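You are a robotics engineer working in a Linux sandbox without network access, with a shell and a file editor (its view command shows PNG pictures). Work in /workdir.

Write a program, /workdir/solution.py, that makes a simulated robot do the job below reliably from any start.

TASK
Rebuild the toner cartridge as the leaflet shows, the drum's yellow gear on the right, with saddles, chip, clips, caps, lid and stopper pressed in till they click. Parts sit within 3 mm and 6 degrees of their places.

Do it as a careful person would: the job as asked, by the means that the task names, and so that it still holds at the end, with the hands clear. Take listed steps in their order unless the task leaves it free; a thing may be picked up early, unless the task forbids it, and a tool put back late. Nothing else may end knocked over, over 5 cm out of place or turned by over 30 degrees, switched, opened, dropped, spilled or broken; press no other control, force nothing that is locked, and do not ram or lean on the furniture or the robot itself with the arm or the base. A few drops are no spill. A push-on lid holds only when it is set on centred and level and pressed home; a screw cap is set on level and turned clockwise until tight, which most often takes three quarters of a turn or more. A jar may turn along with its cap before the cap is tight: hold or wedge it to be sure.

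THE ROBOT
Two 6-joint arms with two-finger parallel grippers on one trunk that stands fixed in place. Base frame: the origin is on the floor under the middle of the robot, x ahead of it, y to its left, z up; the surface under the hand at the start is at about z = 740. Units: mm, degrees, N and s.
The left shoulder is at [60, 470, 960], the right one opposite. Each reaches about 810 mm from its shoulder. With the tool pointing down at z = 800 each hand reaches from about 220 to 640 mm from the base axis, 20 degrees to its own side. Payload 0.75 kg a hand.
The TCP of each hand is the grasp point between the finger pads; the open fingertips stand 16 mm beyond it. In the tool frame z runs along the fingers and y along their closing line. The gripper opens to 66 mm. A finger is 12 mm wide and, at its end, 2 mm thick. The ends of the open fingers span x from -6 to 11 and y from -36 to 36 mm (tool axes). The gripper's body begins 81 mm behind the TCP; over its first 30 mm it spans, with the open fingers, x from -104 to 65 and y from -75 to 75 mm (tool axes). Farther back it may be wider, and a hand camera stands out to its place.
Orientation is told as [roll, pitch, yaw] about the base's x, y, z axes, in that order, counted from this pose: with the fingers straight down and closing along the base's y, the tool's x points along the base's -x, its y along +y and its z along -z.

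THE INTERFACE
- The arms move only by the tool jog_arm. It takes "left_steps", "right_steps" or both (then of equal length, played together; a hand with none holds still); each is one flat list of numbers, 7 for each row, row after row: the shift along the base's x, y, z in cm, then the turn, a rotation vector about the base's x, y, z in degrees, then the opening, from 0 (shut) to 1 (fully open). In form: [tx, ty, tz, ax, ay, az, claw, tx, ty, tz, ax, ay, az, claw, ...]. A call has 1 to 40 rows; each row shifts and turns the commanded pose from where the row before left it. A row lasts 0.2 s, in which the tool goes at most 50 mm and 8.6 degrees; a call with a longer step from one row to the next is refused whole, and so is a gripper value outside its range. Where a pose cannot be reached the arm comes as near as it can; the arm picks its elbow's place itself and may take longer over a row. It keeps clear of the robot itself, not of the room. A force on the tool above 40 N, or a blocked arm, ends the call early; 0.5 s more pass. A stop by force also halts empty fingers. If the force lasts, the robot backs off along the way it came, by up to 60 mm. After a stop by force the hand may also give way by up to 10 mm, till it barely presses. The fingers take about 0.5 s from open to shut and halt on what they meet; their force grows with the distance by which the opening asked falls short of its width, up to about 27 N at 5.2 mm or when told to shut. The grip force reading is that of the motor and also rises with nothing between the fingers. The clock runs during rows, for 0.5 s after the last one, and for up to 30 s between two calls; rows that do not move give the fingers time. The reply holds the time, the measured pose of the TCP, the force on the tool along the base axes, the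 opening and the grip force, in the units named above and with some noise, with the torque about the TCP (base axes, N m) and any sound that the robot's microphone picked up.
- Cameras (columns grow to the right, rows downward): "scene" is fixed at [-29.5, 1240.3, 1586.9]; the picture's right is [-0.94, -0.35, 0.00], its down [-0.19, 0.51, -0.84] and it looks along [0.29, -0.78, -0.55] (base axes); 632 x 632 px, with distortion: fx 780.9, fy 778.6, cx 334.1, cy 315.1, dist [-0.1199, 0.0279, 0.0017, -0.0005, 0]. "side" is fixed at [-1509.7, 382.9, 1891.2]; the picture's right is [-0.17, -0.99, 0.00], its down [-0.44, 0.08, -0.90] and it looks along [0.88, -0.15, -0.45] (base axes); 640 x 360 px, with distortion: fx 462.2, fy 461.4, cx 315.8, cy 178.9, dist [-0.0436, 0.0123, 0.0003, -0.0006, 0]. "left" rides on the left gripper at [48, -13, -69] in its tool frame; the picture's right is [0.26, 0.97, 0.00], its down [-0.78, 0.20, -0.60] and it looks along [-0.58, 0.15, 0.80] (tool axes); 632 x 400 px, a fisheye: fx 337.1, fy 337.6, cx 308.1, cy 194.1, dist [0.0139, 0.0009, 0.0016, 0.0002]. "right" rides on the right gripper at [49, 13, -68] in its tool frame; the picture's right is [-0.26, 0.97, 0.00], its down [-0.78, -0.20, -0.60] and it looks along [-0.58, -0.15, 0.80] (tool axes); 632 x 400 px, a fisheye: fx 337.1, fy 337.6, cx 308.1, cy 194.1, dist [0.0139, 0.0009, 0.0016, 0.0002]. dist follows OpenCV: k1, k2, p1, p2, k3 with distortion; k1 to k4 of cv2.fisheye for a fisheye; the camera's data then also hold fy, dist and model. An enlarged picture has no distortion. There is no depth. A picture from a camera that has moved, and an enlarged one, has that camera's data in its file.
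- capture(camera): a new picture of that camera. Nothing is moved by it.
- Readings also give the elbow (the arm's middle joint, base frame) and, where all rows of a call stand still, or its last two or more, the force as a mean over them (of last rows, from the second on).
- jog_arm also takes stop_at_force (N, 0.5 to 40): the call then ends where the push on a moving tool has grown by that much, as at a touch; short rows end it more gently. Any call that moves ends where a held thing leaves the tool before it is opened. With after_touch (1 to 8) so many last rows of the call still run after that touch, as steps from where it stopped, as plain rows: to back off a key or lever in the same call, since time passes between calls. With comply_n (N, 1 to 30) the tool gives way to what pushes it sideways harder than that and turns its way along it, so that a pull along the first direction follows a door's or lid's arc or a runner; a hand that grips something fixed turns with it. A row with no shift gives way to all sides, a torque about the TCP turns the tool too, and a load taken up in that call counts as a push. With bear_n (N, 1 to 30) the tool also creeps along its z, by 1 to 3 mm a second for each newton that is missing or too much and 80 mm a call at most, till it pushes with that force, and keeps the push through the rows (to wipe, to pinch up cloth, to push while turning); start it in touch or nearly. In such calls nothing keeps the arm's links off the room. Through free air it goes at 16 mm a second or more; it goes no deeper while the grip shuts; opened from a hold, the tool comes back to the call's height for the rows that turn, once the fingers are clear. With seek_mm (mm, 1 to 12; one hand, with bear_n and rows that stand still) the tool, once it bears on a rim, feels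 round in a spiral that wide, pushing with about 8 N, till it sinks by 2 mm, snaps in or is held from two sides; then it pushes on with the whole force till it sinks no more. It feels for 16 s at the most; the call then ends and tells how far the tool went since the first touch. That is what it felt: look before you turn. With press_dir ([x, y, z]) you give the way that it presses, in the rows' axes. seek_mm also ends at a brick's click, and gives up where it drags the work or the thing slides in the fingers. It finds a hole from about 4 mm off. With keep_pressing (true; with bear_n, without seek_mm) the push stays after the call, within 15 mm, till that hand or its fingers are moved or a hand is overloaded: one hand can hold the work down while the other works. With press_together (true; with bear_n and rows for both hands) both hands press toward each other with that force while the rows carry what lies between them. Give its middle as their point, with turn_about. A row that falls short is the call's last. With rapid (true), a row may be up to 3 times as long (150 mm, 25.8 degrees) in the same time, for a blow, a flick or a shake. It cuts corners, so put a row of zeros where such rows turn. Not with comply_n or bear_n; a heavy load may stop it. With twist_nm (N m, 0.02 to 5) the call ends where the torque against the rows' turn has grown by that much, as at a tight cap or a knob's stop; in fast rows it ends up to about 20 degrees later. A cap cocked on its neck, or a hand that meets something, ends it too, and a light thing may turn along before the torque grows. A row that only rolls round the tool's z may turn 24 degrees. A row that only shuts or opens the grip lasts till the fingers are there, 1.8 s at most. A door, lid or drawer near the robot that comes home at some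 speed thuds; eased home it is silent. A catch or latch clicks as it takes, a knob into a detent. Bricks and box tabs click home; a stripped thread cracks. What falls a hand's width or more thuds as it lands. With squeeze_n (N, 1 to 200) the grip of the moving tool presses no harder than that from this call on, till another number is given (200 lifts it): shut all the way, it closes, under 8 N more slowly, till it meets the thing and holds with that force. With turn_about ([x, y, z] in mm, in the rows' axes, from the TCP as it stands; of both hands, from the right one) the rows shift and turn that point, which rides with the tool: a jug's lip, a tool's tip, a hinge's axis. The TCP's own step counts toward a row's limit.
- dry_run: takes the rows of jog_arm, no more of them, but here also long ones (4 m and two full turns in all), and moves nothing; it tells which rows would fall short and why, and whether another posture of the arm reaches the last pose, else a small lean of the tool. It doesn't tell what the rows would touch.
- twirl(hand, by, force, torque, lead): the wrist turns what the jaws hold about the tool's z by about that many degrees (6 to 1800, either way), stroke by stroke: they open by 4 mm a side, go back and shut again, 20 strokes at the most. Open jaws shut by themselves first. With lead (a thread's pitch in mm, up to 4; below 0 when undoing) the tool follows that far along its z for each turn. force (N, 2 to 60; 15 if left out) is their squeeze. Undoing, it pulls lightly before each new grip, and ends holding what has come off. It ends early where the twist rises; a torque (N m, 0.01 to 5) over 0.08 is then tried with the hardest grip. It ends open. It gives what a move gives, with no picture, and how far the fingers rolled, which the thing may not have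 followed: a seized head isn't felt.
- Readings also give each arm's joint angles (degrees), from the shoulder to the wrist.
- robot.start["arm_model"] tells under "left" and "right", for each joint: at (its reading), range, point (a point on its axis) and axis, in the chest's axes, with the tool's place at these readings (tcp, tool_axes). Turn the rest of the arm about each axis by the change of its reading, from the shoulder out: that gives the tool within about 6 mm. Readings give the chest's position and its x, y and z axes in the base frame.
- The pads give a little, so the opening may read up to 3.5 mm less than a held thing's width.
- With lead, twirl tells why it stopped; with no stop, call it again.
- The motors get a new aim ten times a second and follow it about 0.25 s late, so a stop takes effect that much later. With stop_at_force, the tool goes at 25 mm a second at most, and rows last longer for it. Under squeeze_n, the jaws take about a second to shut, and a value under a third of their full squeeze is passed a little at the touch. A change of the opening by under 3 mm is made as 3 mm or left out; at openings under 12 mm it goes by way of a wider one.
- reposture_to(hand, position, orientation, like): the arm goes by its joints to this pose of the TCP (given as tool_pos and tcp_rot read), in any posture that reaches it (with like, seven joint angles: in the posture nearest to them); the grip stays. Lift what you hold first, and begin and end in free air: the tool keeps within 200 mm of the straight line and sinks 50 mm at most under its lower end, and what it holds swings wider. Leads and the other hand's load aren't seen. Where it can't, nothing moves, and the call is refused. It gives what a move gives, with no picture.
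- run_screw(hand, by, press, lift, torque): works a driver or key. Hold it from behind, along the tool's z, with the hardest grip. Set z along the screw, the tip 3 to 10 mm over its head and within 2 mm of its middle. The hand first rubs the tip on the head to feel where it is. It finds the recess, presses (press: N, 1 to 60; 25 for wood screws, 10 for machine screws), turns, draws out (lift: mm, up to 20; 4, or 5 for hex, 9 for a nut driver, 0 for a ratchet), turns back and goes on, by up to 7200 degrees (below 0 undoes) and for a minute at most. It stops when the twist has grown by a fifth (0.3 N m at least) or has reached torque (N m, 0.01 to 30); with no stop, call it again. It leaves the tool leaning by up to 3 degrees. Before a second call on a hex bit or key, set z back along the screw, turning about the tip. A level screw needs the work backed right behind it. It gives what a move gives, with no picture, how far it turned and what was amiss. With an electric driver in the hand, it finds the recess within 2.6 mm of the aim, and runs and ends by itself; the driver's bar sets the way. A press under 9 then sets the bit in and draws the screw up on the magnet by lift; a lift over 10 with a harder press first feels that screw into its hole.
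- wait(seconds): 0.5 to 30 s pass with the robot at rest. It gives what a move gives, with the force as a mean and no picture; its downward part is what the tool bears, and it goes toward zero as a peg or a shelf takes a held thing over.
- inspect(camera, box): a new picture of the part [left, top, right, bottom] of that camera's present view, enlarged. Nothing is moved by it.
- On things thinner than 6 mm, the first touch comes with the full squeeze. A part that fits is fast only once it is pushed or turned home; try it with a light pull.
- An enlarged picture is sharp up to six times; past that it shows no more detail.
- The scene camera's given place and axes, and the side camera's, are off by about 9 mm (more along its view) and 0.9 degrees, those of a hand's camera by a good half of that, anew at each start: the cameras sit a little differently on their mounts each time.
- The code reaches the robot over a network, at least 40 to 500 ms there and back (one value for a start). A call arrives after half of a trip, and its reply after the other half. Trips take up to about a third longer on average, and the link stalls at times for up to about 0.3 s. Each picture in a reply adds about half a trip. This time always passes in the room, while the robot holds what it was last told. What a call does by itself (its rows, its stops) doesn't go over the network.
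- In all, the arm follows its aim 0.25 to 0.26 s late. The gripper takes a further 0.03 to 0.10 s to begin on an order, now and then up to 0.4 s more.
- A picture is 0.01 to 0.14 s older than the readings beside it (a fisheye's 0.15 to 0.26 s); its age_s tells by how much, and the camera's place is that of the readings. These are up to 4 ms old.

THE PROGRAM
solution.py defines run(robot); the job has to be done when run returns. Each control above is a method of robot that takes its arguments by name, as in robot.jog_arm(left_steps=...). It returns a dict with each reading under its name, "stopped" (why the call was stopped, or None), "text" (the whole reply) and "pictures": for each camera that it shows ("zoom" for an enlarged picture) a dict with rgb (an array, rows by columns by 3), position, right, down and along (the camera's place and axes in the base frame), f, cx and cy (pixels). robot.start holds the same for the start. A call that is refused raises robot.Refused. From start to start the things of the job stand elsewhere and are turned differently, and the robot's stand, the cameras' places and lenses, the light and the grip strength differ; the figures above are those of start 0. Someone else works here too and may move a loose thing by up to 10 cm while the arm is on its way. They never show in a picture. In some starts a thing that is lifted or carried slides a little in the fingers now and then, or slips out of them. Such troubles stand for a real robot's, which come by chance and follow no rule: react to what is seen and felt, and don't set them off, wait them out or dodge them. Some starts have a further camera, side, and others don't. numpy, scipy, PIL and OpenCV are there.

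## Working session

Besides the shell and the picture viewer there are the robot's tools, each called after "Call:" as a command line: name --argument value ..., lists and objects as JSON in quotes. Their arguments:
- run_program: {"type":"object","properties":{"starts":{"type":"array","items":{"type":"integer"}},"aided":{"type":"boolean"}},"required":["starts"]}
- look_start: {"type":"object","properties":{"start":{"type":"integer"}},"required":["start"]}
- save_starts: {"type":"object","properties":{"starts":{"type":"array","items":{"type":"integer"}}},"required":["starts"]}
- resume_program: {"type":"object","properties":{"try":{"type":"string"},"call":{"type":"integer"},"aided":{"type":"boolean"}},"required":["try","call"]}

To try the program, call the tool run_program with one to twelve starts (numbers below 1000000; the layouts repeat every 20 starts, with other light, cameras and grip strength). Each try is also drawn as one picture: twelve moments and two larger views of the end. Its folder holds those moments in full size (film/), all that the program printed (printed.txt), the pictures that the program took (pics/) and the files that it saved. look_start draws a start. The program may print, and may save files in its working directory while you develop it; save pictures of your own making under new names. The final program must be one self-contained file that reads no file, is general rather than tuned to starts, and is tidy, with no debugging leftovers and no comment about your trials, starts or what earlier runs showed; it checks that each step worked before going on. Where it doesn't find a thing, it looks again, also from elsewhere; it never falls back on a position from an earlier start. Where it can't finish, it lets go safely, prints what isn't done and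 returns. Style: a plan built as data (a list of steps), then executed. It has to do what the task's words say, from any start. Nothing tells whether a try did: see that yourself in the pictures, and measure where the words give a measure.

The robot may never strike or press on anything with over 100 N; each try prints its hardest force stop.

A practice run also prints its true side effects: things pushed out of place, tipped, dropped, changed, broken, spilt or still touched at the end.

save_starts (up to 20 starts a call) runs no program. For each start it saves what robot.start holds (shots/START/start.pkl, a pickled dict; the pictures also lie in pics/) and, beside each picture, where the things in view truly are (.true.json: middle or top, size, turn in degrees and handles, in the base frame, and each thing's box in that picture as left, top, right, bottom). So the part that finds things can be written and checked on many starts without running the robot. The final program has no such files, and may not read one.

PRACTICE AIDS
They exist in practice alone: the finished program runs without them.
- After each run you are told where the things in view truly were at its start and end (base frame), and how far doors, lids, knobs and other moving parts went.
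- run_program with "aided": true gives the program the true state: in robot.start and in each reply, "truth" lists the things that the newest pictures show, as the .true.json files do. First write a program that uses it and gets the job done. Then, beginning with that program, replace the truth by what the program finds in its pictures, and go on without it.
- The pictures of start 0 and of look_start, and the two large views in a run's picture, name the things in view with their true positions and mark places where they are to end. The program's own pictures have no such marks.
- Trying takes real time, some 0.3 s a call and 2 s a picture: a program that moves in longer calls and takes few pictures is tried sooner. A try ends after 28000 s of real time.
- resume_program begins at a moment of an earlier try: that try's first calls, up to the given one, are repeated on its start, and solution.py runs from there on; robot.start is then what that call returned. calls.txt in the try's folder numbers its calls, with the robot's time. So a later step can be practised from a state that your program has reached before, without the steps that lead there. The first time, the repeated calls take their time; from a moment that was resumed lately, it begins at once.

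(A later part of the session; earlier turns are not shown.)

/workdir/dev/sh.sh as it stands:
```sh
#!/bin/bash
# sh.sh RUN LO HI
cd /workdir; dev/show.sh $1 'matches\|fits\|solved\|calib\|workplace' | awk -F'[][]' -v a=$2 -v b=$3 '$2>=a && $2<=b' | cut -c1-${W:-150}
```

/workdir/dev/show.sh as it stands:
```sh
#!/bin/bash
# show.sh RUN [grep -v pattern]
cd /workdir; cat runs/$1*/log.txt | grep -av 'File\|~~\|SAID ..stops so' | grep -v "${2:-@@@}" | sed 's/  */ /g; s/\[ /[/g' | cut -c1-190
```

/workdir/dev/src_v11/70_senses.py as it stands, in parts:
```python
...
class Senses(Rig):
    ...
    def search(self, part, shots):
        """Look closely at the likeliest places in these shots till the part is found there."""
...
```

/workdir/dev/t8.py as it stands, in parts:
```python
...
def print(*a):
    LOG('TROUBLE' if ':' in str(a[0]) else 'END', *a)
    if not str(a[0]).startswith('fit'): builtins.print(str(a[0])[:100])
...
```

View /workdir/dev/m.png

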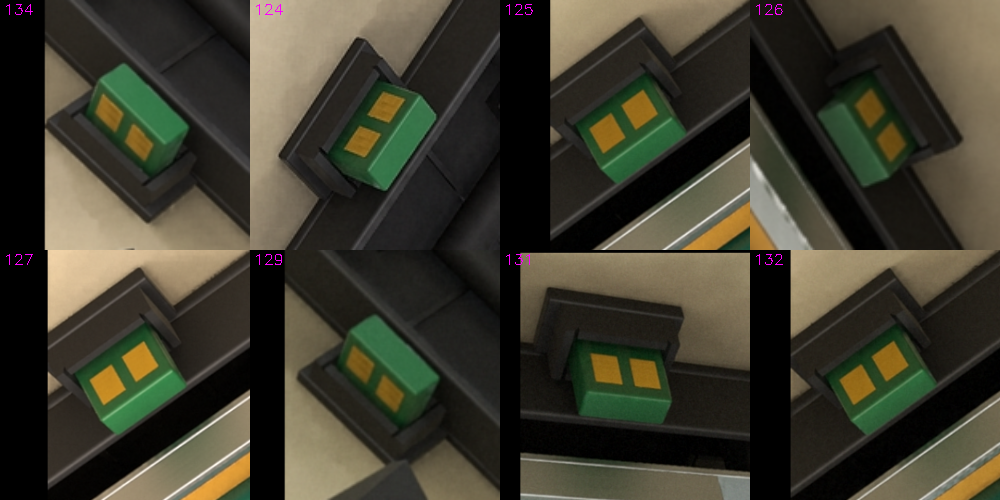

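```bash
cd /workdir; W=150 dev/sh.sh 054_start135 598 810 | grep -v background
```

```text
[598] find shell 0.68 [0.32 0.03 0.88 -0.26 0.49 -0.01]
[598] STATE 9
[598] STEP 9 fit the lid
[598] plan lid 0.64 R(459,-261,up2)15°w14=0.3 R(445,24,up2)15°w14=0.4
[604] last look lid 0.06 [1.39 0.98 -0.07 0. -0.01 0.36]
[604] TROUBLE fit the lid: the lid is not where it was
[607] STEP 9 fit the lid
[610] find shell 0.61 [0.5 -0.87 0.67 0.4 0.19 0.35]
[612] recognise lid 0.08 0.04 [459.73 -243.06 750.4 ] [0. 0. 1.] -88
[633] candidate lid 1.25 [379.98 -184.22 750.45]
[635] recognise lid 1.12 0.36 [379.1 -184.37 750.45] [-0. -0. 1.] -53
[635] plan lid 0.8 R(379,-184,up2)23°w14=0.3 R(446,23,up2)22°w14=0.5
[637] last look lid 1.09 [0.38 -0.13 0.89 0.07 -0.04 -0.04]
[637] take lid right 26 [0.36 -0.17 0.88 0.07 -0.04 -0.04]
[641] approach 4 0.59
[642] close in 0.02 [0.41 -0.28 -0.17]
[643] gripped 13.0 14 [0.21 -0.3 -0.47 -0. 0.04 -0.02]
[646] in hand lid 0.82 [-1.46 0.03 0.5 0.08 0.12 -0.07] 13.0 True
[650] shell [-0.43 -1. -0.09 -0.01 -0. -0.11]
[650] in hand lid 0.73 [0.06 0.07 -0.1 -0.04 0.06 0.08] 13.0 True
[650] joint 0.96 0.73 [-0.48 -0.84 -0.21 -0.02 -0. -0.12]
[653] observer True 1.0 [1.35]
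[658] shell [-2.55 -1.58 0. 0. -0. -0. ] [-1.09 0.02 0.15 -0. 0.02 0.12]
[658] in hand lid 0.38 [-0.5 -0.02 0.72 0.83 -0.13 -0.33] 13.0 True
[658] joint 0.59 0.39 [-3.31 -1.87 0.23 -0.04 0.19 -0.22]
[665] approach 7 0.96
[666] down (0, 0) [0.8 1.58 4.83 0.79 0.47 5.01]
[667] press 4 [0.64 -0.05 -1.02] [1.6 2. 4.5] 13.0
[668] press 8 [0.62 -0.12 -1.13] [2.2 3.5 8.8] 13.0
[668] pressed False [0.91 1.67 4.42 0.91 1.56 3.25]
[674] shell [-1.54 -2.47 -0.06 -0. 0. 0.14] [0.57 1.59 0.17 -0.02 -0.01 0.1 ]
[674] in hand lid 0.37 [-0.03 -0.25 1.18 1.36 0.96 -0.4 ] 13.0 True
[674] joint 0.69 0.38 [-1.1 -1.63 -0.33 -0.08 0.08 -0.07]
[674] rests [-1.2 3.27 3.53 -1.21 3.21 6.18]
[680] shell [-2.64 1.43 0.01 0. 0. -0. ] [1.54 3.15 0.42 0.01 -0. 0.17]
[680] in hand lid 0.37 [-0.64 0.45 2.24 7.57 0.57 -3.35] 13.0 True
[680] joint 0.61 0.4 [-2.56 2.16 -0.13 -0.06 0.08 -0.23]
[683] approach 3 0.67
[684] down (0, 0) [-2.49 0.42 5.6 -2.49 0.36 4.33]
[685] press 4 [-0.75 0.94 -1.11] [3.9 2.7 5.4] 13.0
[686] press 8 [-0.63 1. -1.42] [3.6 3.5 9.2] 13.0
[686] pressed False [-3.55 -0.22 5.21 -3.57 -0.24 2.02]
[692] shell [1.9 -0.91 -0.19 -0. -0. 0.27] [3.17 0.69 0.75 0.04 -0.01 -0.09]
[692] in hand lid 0.3 [-0.07 0.19 0.36 -0.99 -1.39 0.43] 13.0 True
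[692] joint 0.66 0.33 [2.51 -1.98 0.95 -0.03 0.01 0.13]
[692] TROUBLE fit the lid: the lid cannot be made out in the hand
[699] in hand lid 0.67 [0.99 -0.26 -2.84 -8.95 0.27 3.8 ] 13.0 True
[700] approach 1 1.66
[701] close in 10.4 [4.87 3.22 10.4 ]
[704] STEP 9 fit the lid
[706] find shell 0.67 [4.12 4.21 1.3 -0.56 0.4 0.07]
[709] recognise lid 0.67 0.21 [386.1 -181.93 750.45] [-0. -0. 1.] -51
[709] plan lid 1.06 R(386,-181,up2)23°w14=0.5 R(445,23,up2)23°w14=0.6
[713] last look lid 0.57 [-0.2 -1.63 -0.92 0.06 0.01 -0.03]
[713] TROUBLE fit the lid: the lid is not where it was
[716] STEP 9 fit the lid
[719] find shell 0.64 [0.16 2.62 0.82 0.04 0.18 0.37]
[721] recognise lid 0.72 0.12 [383.23 -184.09 750.45] [-0. -0. 1.] -51
[721] plan lid 1.87 R(383,-184,up2)30°w14=0.8 R(445,26,up2)30°w14=1.1
[724] last look lid 0.48 [0.56 -0.49 0.71 0.03 0.01 -2.99]
[724] TROUBLE fit the lid: the lid is not where it was
[727] STEP 9 fit the lid
[731] find shell 0.65 [0.05 0.05 0.86 0.05 0.18 0.02]
[733] recognise lid 0.72 0.07 [383.76 -183.91 750.45] [-0. -0. 1.] -51
[733] plan lid 2.36 R(383,-183,up2)30°w14=1.1 R(445,26,up2)30°w14=1.3
[735] last look lid 0.56 [0.05 0.7 2.13 -0.03 -0.03 -0.08]
[735] TROUBLE fit the lid: the lid is not where it was
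[738] STEP 9 fit the lid
[741] find shell 0.63 [-0.07 -0.36 0.83 0.06 0.22 -0. ]
[743] recognise lid 0.73 0.1 [383.52 -184.05 750.45] [-0.01 -0. 1. ] -51
[743] plan lid 2.59 R(383,-184,up2)15°w14=1.1 R(445,26,up2)15°w14=1.5
[746] last look lid 0.59 [-2.26 4.4 0.15 0.05 0. -1.39]
[746] TROUBLE fit the lid: the lid is not where it was
[749] STEP 9 fit the lid
[752] find shell 0.6 [0.47 0.26 0.46 0.15 0.14 -0.02]
[754] recognise lid 0.65 0.13 [382.83 -184.54 750.45] [-0.01 -0. 1. ] -51
[754] plan lid 2.74 R(382,-184,up2)38°w14=1.2 R(445,26,up2)38°w14=1.5
[757] last look lid 0.63 [2.01 -0.31 0.83 -0. -0.05 0.1 ]
[757] take lid right 26 [2.02 -0.29 0.84 -0. -0.05 0.1 ]
[759] approach 2 0.92
[760] close in 0.96 [0.14 0.18 1.26]
[761] gripped 13.3 14 [-0.38 0.4 1.05 0.3 -0.02 0.37]
[763] in hand lid 0.89 [1.15 -0.19 1.44 0.84 -0.44 -0.53] 13.0 True
[766] shell [-0.27 0.21 0.51 0.05 0.03 0.13]
[766] in hand lid 0.86 [-0.83 0.14 0.73 -0.41 -0.56 0.18] 13.0 True
[766] joint 0.75 0.86 [-0.19 0.07 0.68 0.08 0.04 0.1 ]
[770] observer True 1.0 [0.94]
[774] shell [-0.21 0.05 0.23 0.05 0. 0.19] [-1.49 -1.02 -0.19 -0.09 0.06 -0.05]
[774] in hand lid 0.66 [1.88 0.03 0.03 0.02 0.1 0.43] 13.0 True
[774] joint 0.66 0.76 [-0.23 -0.96 0.24 0.06 0.1 0.09]
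[781] approach 7 1.18
[782] down (0, 0) [0.89 0.5 3.52 0.89 0.5 3.8 ]
[783] press 4 [-0.65 -0.02 -0.7 ] [0. 1.2 4.5] 13.0
[784] press 8 [-1.3 -0.85 -2.81] [1.7 1.1 7.7] 13.0
[785] press 12 [-1.17 -0.81 -3. ] [4.3 4. 13.3] 13.0
[786] press 16 [-1.22 -0.77 -3.17] [3.4 4.3 16.2] 13.0
[787] press 20 [-1.22 -0.77 -3.27] [-4.2 -1.9 20.7] 13.0
[788] SAID ['heard: snap']
[788] press 24 [-1.11 -0.99 -4.48] [-3.6 -1.8 24.3] 13.0
[788] pressed True [1.83 -0.6 -0.41 1.83 -0.77 -1.13]
[795] find shell 0.66 [-0.1 0.36 0.41 0.34 0.37 -0.19]
[795] STATE 10
[795] STEP 10 fit the wiper
[795] plan wiper 0.15 R(396,-286,up2)7°w1=0.1 R(357,21,up2)7°w1=0.1
[801] last look wiper 0.07 [-0.77 0.06 -0.02 0. -0. 1.01]
[801] TROUBLE fit the wiper: the wiper is not where it was
[804] STEP 10 fit the wiper
[808] find shell 0.61 [-0.04 0.57 0.9 0.39 0.39 0.02]
[810] recognise wiper 0.22 0.05 [374.91 -285.07 746. ] [0. -0. 1.] 93
```

```bash
cd /workdir; W=150 dev/sh.sh 054_start124 815 850 | grep -v background; echo; W=150 dev/sh.sh 054_start131 822 860 | grep -v background
```

```text
[817] shell [0.04 -0.1 0.24 -0.01 -0.01 -0.13] [0.3 -3.75 -0.65 -0.18 0.03 0.23]
[817] in hand cap 0.8 [-0.17 0.08 0.3 -0.18 -0.57 -0.03] 51.5 True
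[817] joint 0.66 0.81 [0.06 0.11 0.38 -0.01 -0.11 -0.09]
[819] approach 2 0.24
[820] down (0, 0) [0.22 -0.16 4.02 0.22 -0.16 4.02]
[821] press 4 [0.48 0.88 -2.74] [-1.2 -0.9 3.6] 51.5
[822] press 8 [1.05 0.39 -4.01] [-2.5 2.4 12. ] 51.5
[823] press 12 [1.41 0.43 -4.12] [-4.3 3.7 17.2] 51.5
[824] press 16 [1.51 0.33 -4.22] [-5.5 5.8 24.1] 51.5
[825] press 20 [2.12 0.02 -4.19] [-4.1 6.5 28.5] 51.5
[826] press 24 [2.21 -0.09 -4.19] [-7.5 6.3 32.6] 51.5
[826] pressed False [0.33 2.01 -0.17 0.33 2.01 -0.17]
[830] shell [1.31 -0.77 -0.32 -0. 0.02 -0.3 ] [1.75 -1.53 -1.05 -0.26 -0.07 -0.44]
[830] in hand cap 0.83 [-0.26 0.06 0.52 0.01 -0.15 -0. ] 51.5 True
[830] joint 0.67 0.78 [1.27 -0.57 -0.15 0.04 -0.02 -0.29]
[830] rests [0.12 0.1 0.34 0.12 0.1 0.34]
[831] SAID ['heard: snap']
[836] find shell 0.66 [0.88 -0.61 0.12 -0.58 -0.4 -0.31]
[836] STATE 13
[836] STEP 13 fit the cap
[836] plan cap 0.5 R(352,-269,up2)0°w52=0.2 R(406,-131,up2)0°w52=0.2
[841] last look cap 1.14 [-0.53 -1.37 0.14 -0.03 0.01 0.2 ]
[841] take cap right 64 [-0.53 -1.36 0.14 -0.03 0.01 0.2 ]
[842] approach 1 0.35
[843] close in 0.02 [0.01 -0.58 0.02]
[844] gripped 51.5 52 [0.02 -1.55 -0.97 -0.07 -0.04 0.03]
[846] in hand cap 0.87 [0.17 -0.13 -0.27 0.48 -0.32 0.19] 51.5 True
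[850] shell [-0.3 1.04 1.03 -0.1 -0.01 0.06]
[850] in hand cap 0.92 [0.11 0.06 -0.23 -0.11 0.04 -0.1 ] 51.5 True
[850] joint 0.67 0.86 [-0.34 0.95 1.09 -0.1 -0.04 0.09]

[822] close in 0.99 [0.47 -0.77 0.99]
[825] plan cap 4.86 R(323,-129,up0)38°w52=1.0 R(394,-73,up2)52°w52=3.9
[828] last look cap 1.2 [-1.43 0.29 -0.13 0.09 0.05 -0.52]
[828] take cap right 57 [-1.26 0.34 -0.1 0.09 0.05 -0.52]
[830] approach 2 0.7
[833] close in 4.55 [1.02 3.21 3.74]
[834] TROUBLE fit the cap: the hand met something at the cap
[837] STEP 13 fit the cap
[841] find shell 0.64 [1.03 0.18 -0.01 0.28 0.29 0.33]
[843] recognise cap 1.12 0.44 [318.71 -121.2 745.87] [1. -0. -0.] 86
[845] recognise clip 1.3 0.27 [274.1 -60.17 747.35] [0. -0. 1.] -1
[847] recognise clip 1.3 0.24 [378.72 -165.3 747.35] [0. -0. 1.] -1
[847] plan cap 3.41 R(322,-130,up0)38°w52=1.0 R(395,-73,up2)52°w52=2.4
[850] last look cap 1.08 [-0.37 1.54 0.15 0.15 -0.06 0.05]
[850] take cap right 57 [-0.39 1.5 0.18 0.15 -0.06 0.05]
[852] approach 2 0.81
[853] close in 0.44 [-0.61 1.34 -0.58]
[854] gripped 51.3 52 [0.22 0.29 -0.91 -0.45 0.16 0.23]
[856] in hand cap 0.87 [-1.12 0.19 0.47 -0.93 1.49 0.23] 51.3 True
```

```bash
cd /workdir; export OMP_NUM_THREADS=1 OPENBLAS_NUM_THREADS=1; python3 dev/vd.py 054_start135 'hand|shell' 650 660; cp dev/m.png dev/m1.png; python3 dev/vd.py 054_start135 'recognise' 635 760; cat dev/vd.py
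```

```text
exec(open('/workdir/dev/lib.py').read())
run,tags,lo,hi=sys.argv[1],sys.argv[2],int(sys.argv[3]),int(sys.argv[4])
ims=[]
for t,c,o in dumps(run,tags):
    if lo<=c<=hi:
        for it in (o if isinstance(o[0],list) else [o]):
            n,shot,a,b=it[:4]
            ims.append(draw(shot,[(max((x.solid for x in shot.screens),key=lambda S:len(S.pieces)) if n=='shell' else KINDS[n].solid,b)] if len(sys.argv)<6 else [],text='%d %s %s'%(c,t,n)))
sheet(ims[:16])
```

View /workdir/dev/m1.png

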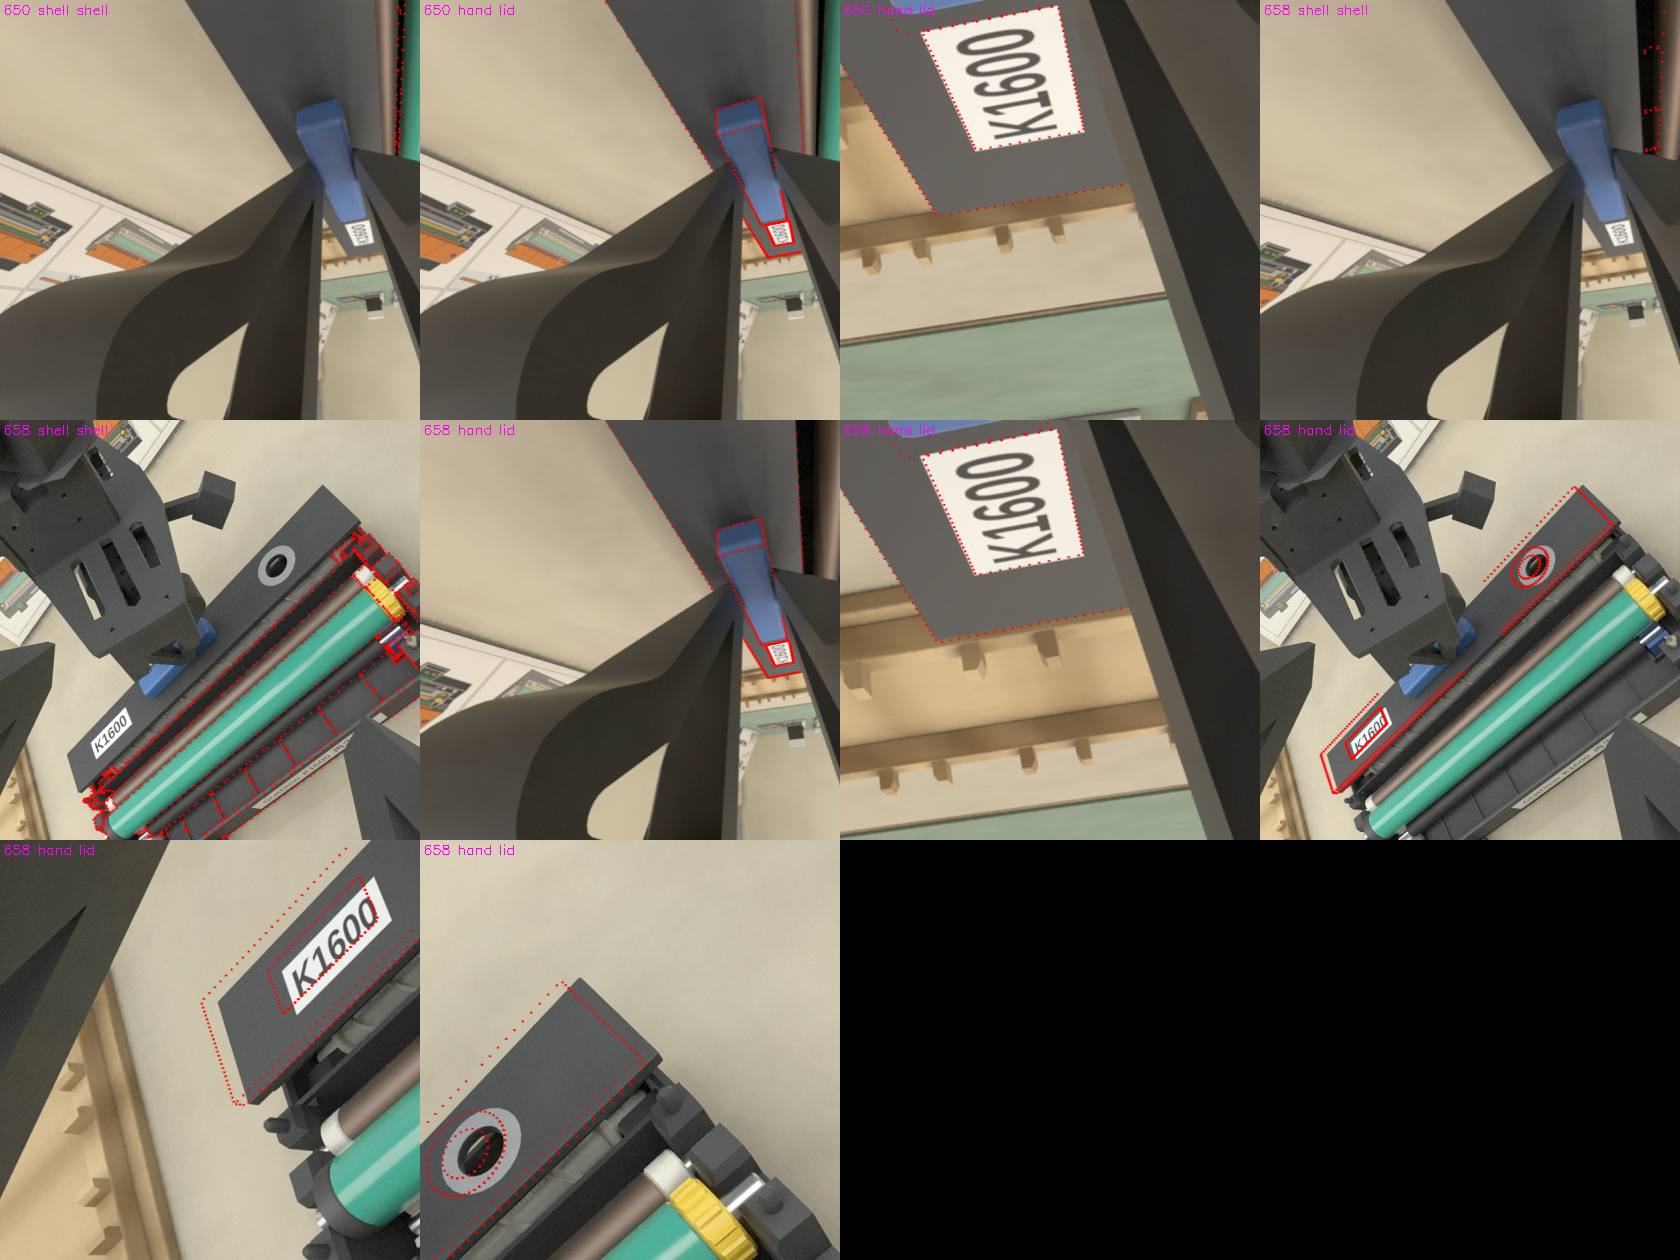

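View /workdir/dev/m.png

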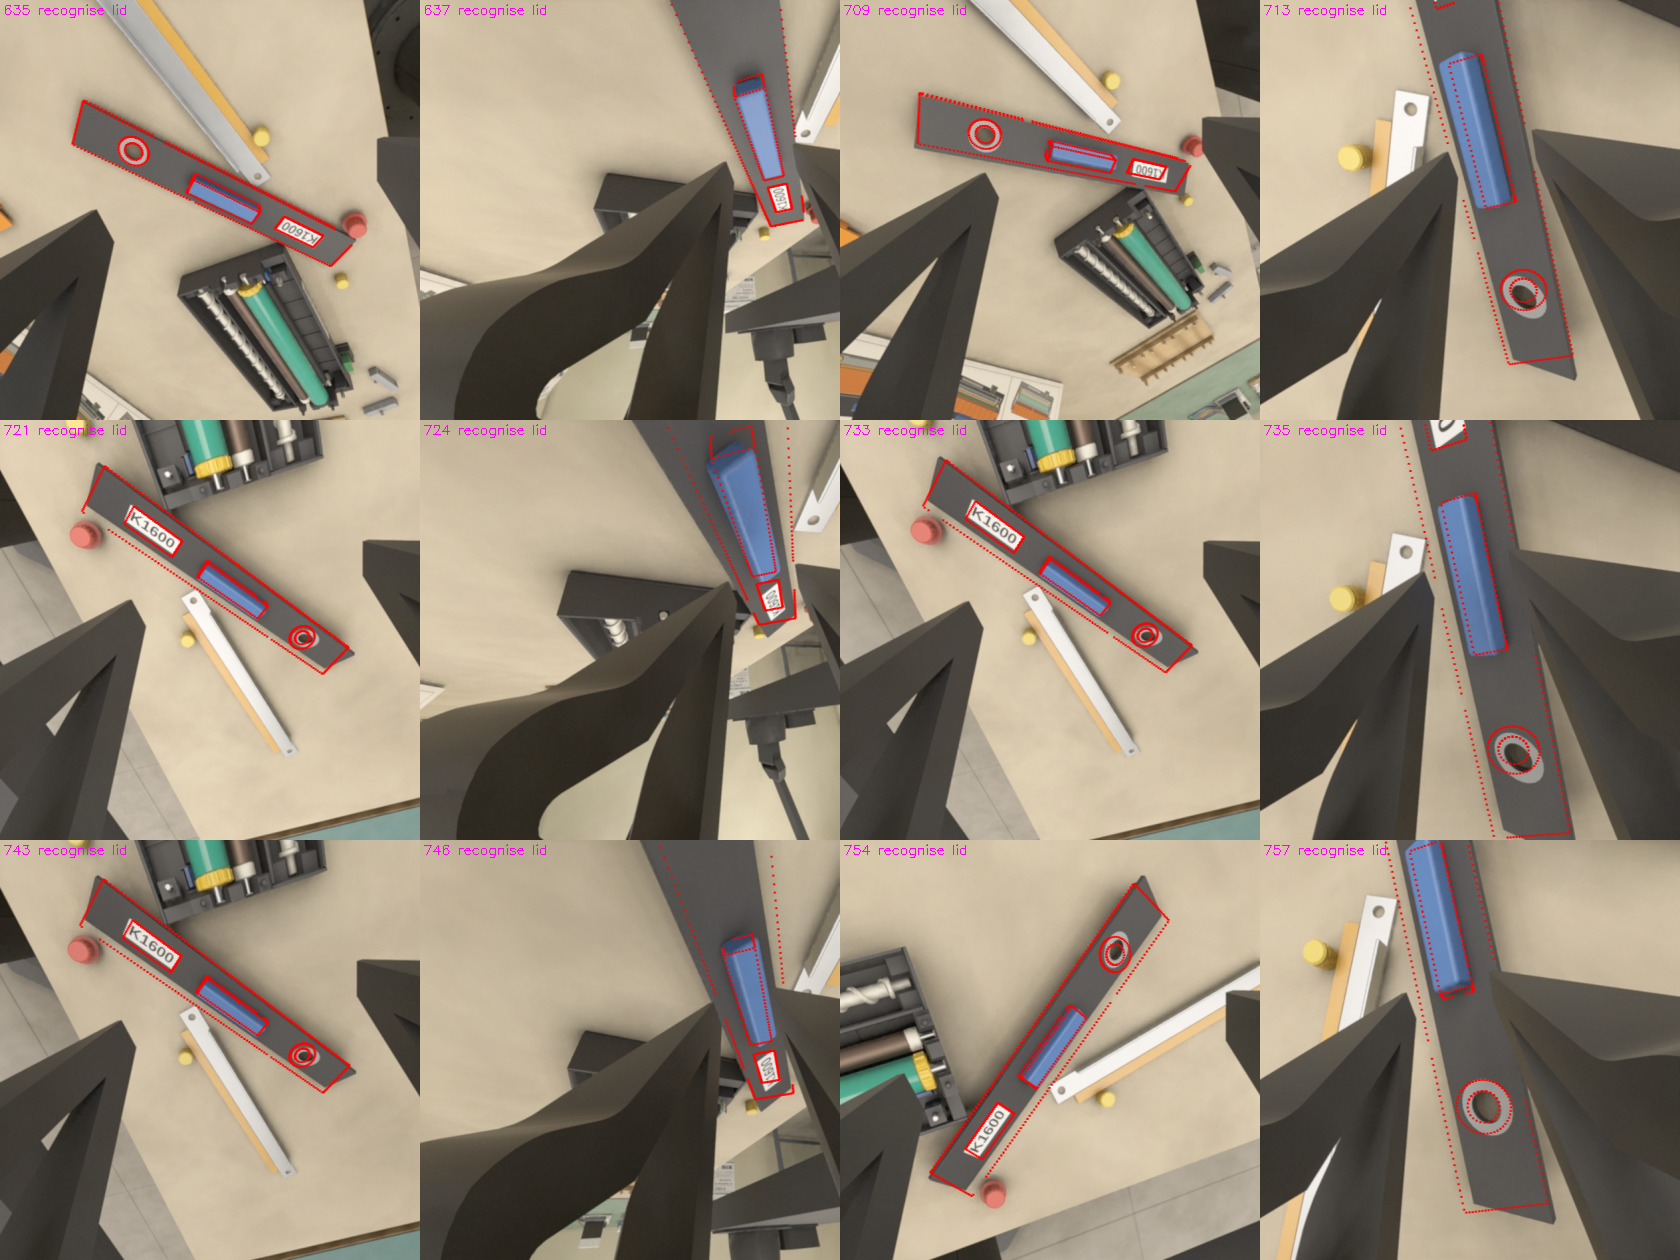

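```bash
cd /workdir; cat > dev/joints.py <<'E'
import glob,re,sys,collections,numpy as np
D=collections.defaultdict(list)
for d in sorted(glob.glob('/workdir/runs/04[4-9]*')+glob.glob('/workdir/runs/05*')):
    try: L=open(d+'/log.txt',errors='ignore').read().split('\n')
    except: continue
    for l in L:
        m=re.search(r'plan (.*?) [\d.]+ (.*)',l)
        if m: cur=m.group(1)
        if re.match(r'\[\d+\] +shell \[',l): n=l.count('[')-1
        if ' joint ' in l:
            w=l.split(); D[cur,n].append((float(w[3]),float(w[2]),d.split('/')[-1][:3]+'_'+d.split('start')[-1]+w[0]))
for k,v in sorted(D.items()):
    a=np.array([x[:2] for x in v]); print(k,len(v),np.percentile(a[:,0],[5,25,50]).round(2),np.percentile(a[:,1],[0,5,50]).round(2),*['%s=%.2f'%(x[2],x[0]) for x in sorted(v)[:5] if x[0]<.6])
E
python3 dev/joints.py; cat dev/src/60_rig*
```

```text
('auger', 1) 64 [0.62 0.67 0.7 ] [0.57 0.65 0.72] 046_98[621]=0.56
('auger', 2) 197 [0.56 0.6  0.64] [0.47 0.62 0.67] 044_67[565]=0.38 044_67[573]=0.42 044_83[607]=0.44 053_128[587]=0.46 049_84[578]=0.46
('blue saddle', 1) 77 [0.83 0.87 0.9 ] [0.45 0.54 0.71]
('blue saddle', 2) 67 [0.85 0.88 0.91] [0.69 0.71 0.74]
('cap', 1) 132 [0.67 0.72 0.75] [0.46 0.51 0.62] 046_76[718]=0.56
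('cap', 2) 147 [0.68 0.73 0.76] [0.52 0.55 0.63]
('charge roller', 1) 69 [0.9  0.93 0.96] [0.56 0.68 0.79]
('charge roller', 2) 210 [0.78 0.84 0.88] [0.5  0.66 0.74]
('chip', 1) 75 [0.79 0.84 0.87] [0.01 0.55 0.72]
('chip', 2) 86 [0.74 0.82 0.88] [0.07 0.69 0.74]
('clip', 1) 204 [0.64 0.77 0.8 ] [0.45 0.52 0.63] 044_68[1023]=0.00 044_85[847]=0.38 044_85[927]=0.51 044_70[952]=0.53 044_85[911]=0.57
('clip', 2) 148 [0.67 0.79 0.82] [0.5  0.54 0.63] 044_68[937]=0.13 044_68[933]=0.41 044_68[914]=0.58
('cover', 1) 63 [0.88 0.91 0.93] [0.44 0.55 0.67]
('cover', 2) 221 [0.9  0.93 0.95] [0.46 0.54 0.6 ] 050_119[950]=0.56
('developer roller', 1) 67 [0.78 0.8  0.84] [0.56 0.65 0.73]
('developer roller', 2) 210 [0.63 0.69 0.74] [0.59 0.65 0.71] 044_78[556]=0.37 044_78[540]=0.42 044_68[537]=0.49 044_78[533]=0.51
('drum', 1) 67 [0.72 0.78 0.81] [0.53 0.56 0.67]
('drum', 2) 198 [0.73 0.79 0.83] [0.53 0.61 0.67]
('lid', 1) 65 [0.73 0.78 0.81] [0.62 0.66 0.75]
('lid', 2) 68 [0.43 0.72 0.76] [0.58 0.59 0.67] 054_135[692]=0.33 054_135[674]=0.38 054_135[658]=0.39 054_135[680]=0.40 044_66[684]=0.49
('stopper', 1) 65 [0.73 0.78 0.8 ] [0.44 0.49 0.62]
('stopper', 2) 74 [0.75 0.8  0.81] [0.51 0.54 0.64]
('white saddle', 1) 82 [0.73 0.81 0.86] [0.45 0.58 0.71]
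('white saddle', 2) 64 [0.75 0.82 0.85] [0.64 0.69 0.73]
('wiper', 1) 64 [0.71 0.8  0.86] [0.   0.54 0.67]
('wiper', 2) 203 [0.71 0.77 0.81] [0.5  0.59 0.7 ] 044_67[646]=0.58
# ---------------------------------------------------------------- moving about and looking

FURNITURE = _, PLATFORM, _ = [Body(Solid([piece], 200), np.eye(4)) for piece in (
    box(150, 1000, -1000, 1000, 600, TABLE), box(-400, 168, -700, 700, 600, 840), box(765, 1000, -1000, 1000, 600, 1000))]
UNKNOWN = Body(Solid([prism(1, -400, 400, [(560, TABLE), (800, TABLE), (800, 990), (620, 990)]),
                      box(100, 800, -700, 700, TABLE, TABLE + 42)], 200), np.eye(4))
FOOTPRINT = Solid([box(-132, 132, -61, 58.5, 0, 47), box(-86, -54, -77, -61, 0, 47)], 20)
DOWN = turn(Y * 180)
SHOULDER = np.eye(6)[1]


def grid_over(middle, half_x, half_y):
    return middle + np.array([(x * half_x, y * half_y, 0) for x in (-1, 0, 1) for y in (-1, 0, 1)])


def bounds(solid, pose, margin=0.0):
    return apply(pose, list(product(*zip(solid.low - margin, solid.high + margin))))


class Rig:
    """Both arms among the things on the table."""

    def __init__(self, robot, parts):
        self.robot, self.sounds = robot, []
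        self.arms = [Arm(robot, hand, self.sounds) for hand in ('left', 'right')]
        self.arms[0].twin, self.arms[1].twin = self.arms[::-1]
        self.shell, self.parts = Part('shell'), parts
        self.rack, self.background = Part('rack'), [UNKNOWN]
        self.edge = self.covered = self.place = None
        self.random = np.random.default_rng(0)

    def latched(self, part=None):
        """Whether the fitted parts that click, and this one, have all been heard to, and none to come out since."""
        due = sum(other.push > 0 and (other.fitted or other is part) for other in self.parts)
        return self.sounds.count('snap') - self.sounds.count('pop') >= due

    def things(self, but=()):
        """The bodies of all that has been found, held things too. What is fitted counts as part of the shell."""
        for arm in self.arms:
            if arm.held:
                arm.held.pose = arm.tool @ inv(arm.grasp)
        return [p.body for p in [self.shell, self.rack, *self.parts] if p.pose is not None and not p.fitted and p not in but]

    def obstacles(self, but=()):
        return FURNITURE + self.background + self.things(but)

    def clear(self, arm, path, margin, obstacles, gap):
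        """Whether the arm, with what it holds, keeps that far from the obstacles and its twin along a path of joint angles."""
        other = arm.twin
        around = obstacles + [b._replace(margin=b.margin + 25) for b in other.bodies(other.angles, other.gap)]
        for q in path[::4] + path:
            links, load = arm.bodies(q, gap), arm.load(q)
            if touches(load, links[3:]) or touches(links + load, around, margin):
                return False
        return True

    def route(self, arm, goal):
        """A path of joint angles through free air to a tool pose, or None. It may rise from the shoulder at first and fall at
        last, past what is already close at that end. If it can, it stays high above the table."""
        def not_close_at(q):
            return [body for body in around if not touches(arm.bodies(q, arm.gap) + arm.load(q), [body], 7)]

        def free(path, obstacles, floor):
            beyond = [q for q in path if np.abs(q - start).max() > 2.5]
            return min(map(arm.lowest, path)) > floor and self.clear(arm, beyond, 7, obstacles, max(arm.gap, arm.opening))

        start, end, around = arm.angles, arm.solve(goal), self.obstacles([arm.held])
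        first, last = not_close_at(start), not_close_at(end)
        floors = min(arm.lowest(start) - 5, arm.lowest(end) - 5, TABLE + 80), TABLE
        for floor, (rise, fall) in product(floors, ((0, 0), (6, 6), (0, 12), (12, 0), (12, 12), (22, 22), (35, 0), (35, 35))):
            up, over = start - SHOULDER * rise, end - SHOULDER * fall
            legs = [(a, b, near) for a, b, near in ((start, up, first), (up, over, around), (over, end, last)) if (a != b).any()]
            if min(up[1], over[1]) > LOWEST[1] - 5 and all(free(arm.sweep(a, b, 18), near, floor) for a, b, near in legs):
                LOG('      fits route', floor, rise, fall)
                return [q for a, b, _ in legs for q in arm.sweep(a, b, 20 if arm.held else 32)] or [end]

    def travel(self, arm, goal):
        path = self.route(arm, goal)
        if path is None and not self.parked(arm.twin):
            self.park(arm.twin)
            path = self.route(arm, goal)
        if path is None:
            raise Trouble('there is no free way for the %s arm' % arm.hand)
        arm.follow(path)

    def look_from(self, arm, goal):
        """Take an empty hand to a viewpoint, and its fingers out of the view."""
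        self.travel(arm, goal)
        if arm.opening < FULL_GAP:
            arm.grip(FULL_GAP)

    def parking(self, arm):
        return shift(300, -450 * arm.side, 960) @ DOWN

    def parked(self, arm):
        return np.linalg.norm(step_between(arm.tool, self.parking(arm))) < 40

    def park(self, arm):
        if not self.parked(arm):
            up, goal = arm.angles - SHOULDER * 15, self.parking(arm)
            arm.follow(self.route(arm, goal) or arm.sweep(arm.angles, up) + arm.sweep(up, arm.solve(goal)))

    def screens(self, arm, tool, gap, but):
        """What may stand in the view of an arm's camera."""
        other = arm.twin
        others = [b._replace(margin=b.margin * 1.5 + 1) for b in other.bodies(other.angles, other.gap)]
        return fingers(tool, gap, 0.25 if arm.held else 1.5) + others + [b._replace(margin=0.7) for b in self.things(but)]

    def shoot(self, arm, points=None, but=()):
        """A picture from an arm's camera, enlarged to take in the points if there are any; but: what is looked at."""
        camera = arm.tool @ arm.mount
        if points is None:
            reply = self.robot.capture(camera=arm.hand)
        else:
            size = np.array(arm.lens['rgb'].shape[1::-1])
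            uv = np.clip(pixels(arm.lens, apply(inv(camera), points)), 0, size)
            least = max(105, 60 * arm.lens['f'] / np.linalg.norm(np.mean(points, 0) - camera[:3, 3]))
            half = np.minimum(max(np.ptp(uv, axis=0).max(), least), size) / 2
            middle = np.clip((uv.min(0) + uv.max(0)) / 2, half, size - half)
            frame = [int(v) for v in (*(middle - half), *(middle + half))]
            reply = self.robot.inspect(camera=arm.hand, box=frame)
        self.sounds += clicks_in(reply)
        return Shot(reply['pictures'][arm.hand if points is None else 'zoom'], camera, self.screens(arm, arm.tool, arm.gap, but))

    def close_ups(self, arm, part):
        """Shots that show a part large: each end in view of a long one, all of a small one in that hand."""
        if not part.kind.long:
            return [self.shoot(arm, bounds(part.solid, part.pose, 8))] if arm.held else []
        return [self.shoot(arm, grid_over(end, 25, 25)) for end in apply(part.pose, part.ends)
                if self.share_seen(arm, arm.tool, arm.gap, end[None], [part, self.shell])]

    def viewpoints(self, arm, target, distances, leans):
        """Tool poses within reach whose camera has the target in front of it, with their strain."""
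        ray = apply(arm.mount @ turn(X * 11), Z) - arm.mount[:3, 3]
        spins = about(Z, 20) @ turn(X * 180) @ upright(ray) @ shift(-arm.mount[:3, 3])
        poses = np.concatenate([shift(target) @ turn(Z * side) @ turn(Y * lean) @ shift(Z * distance) @ spins
                                for distance in distances for lean in leans for side in range(0, 360, 30 if lean else 360)])
        strain = arm.strain(poses)
        return poses[strain < np.inf], strain[strain < np.inf]

    def share_seen(self, arm, tool, gap, points, but):
        return View(arm.lens, tool @ arm.mount, self.screens(arm, tool, gap, but)).sees(points).mean()

    def face(self, arms, points, distances, leans, but=(), dislike=None, enough=0.95):
        """Bring one of the arms to where its camera sees the points; returns that arm, or None."""
        target, options = points.mean(0), []
        for arm in arms:
            poses, cost = self.viewpoints(arm, target, distances, leans)
            cost += np.abs(arm.solve(poses) - arm.angles) @ [1, 1, 1, 1, 1, 0.5] / 400
            cost += dislike(arm, poses) if dislike else 0
            options += [(c, arm, pose) for c, pose in zip(cost, poses)]
        options.sort(key=lambda option: option[0])
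        for need in (enough, 0.75 * enough, 0.4 * enough):
            for _, arm, pose in options[:1000]:
                if (self.share_seen(arm, pose, FULL_GAP, points, but) >= need
                        and self.clear(arm, [arm.solve(pose)], 25, self.obstacles(), FULL_GAP)):
                    self.look_from(arm, pose)
                    return arm
```

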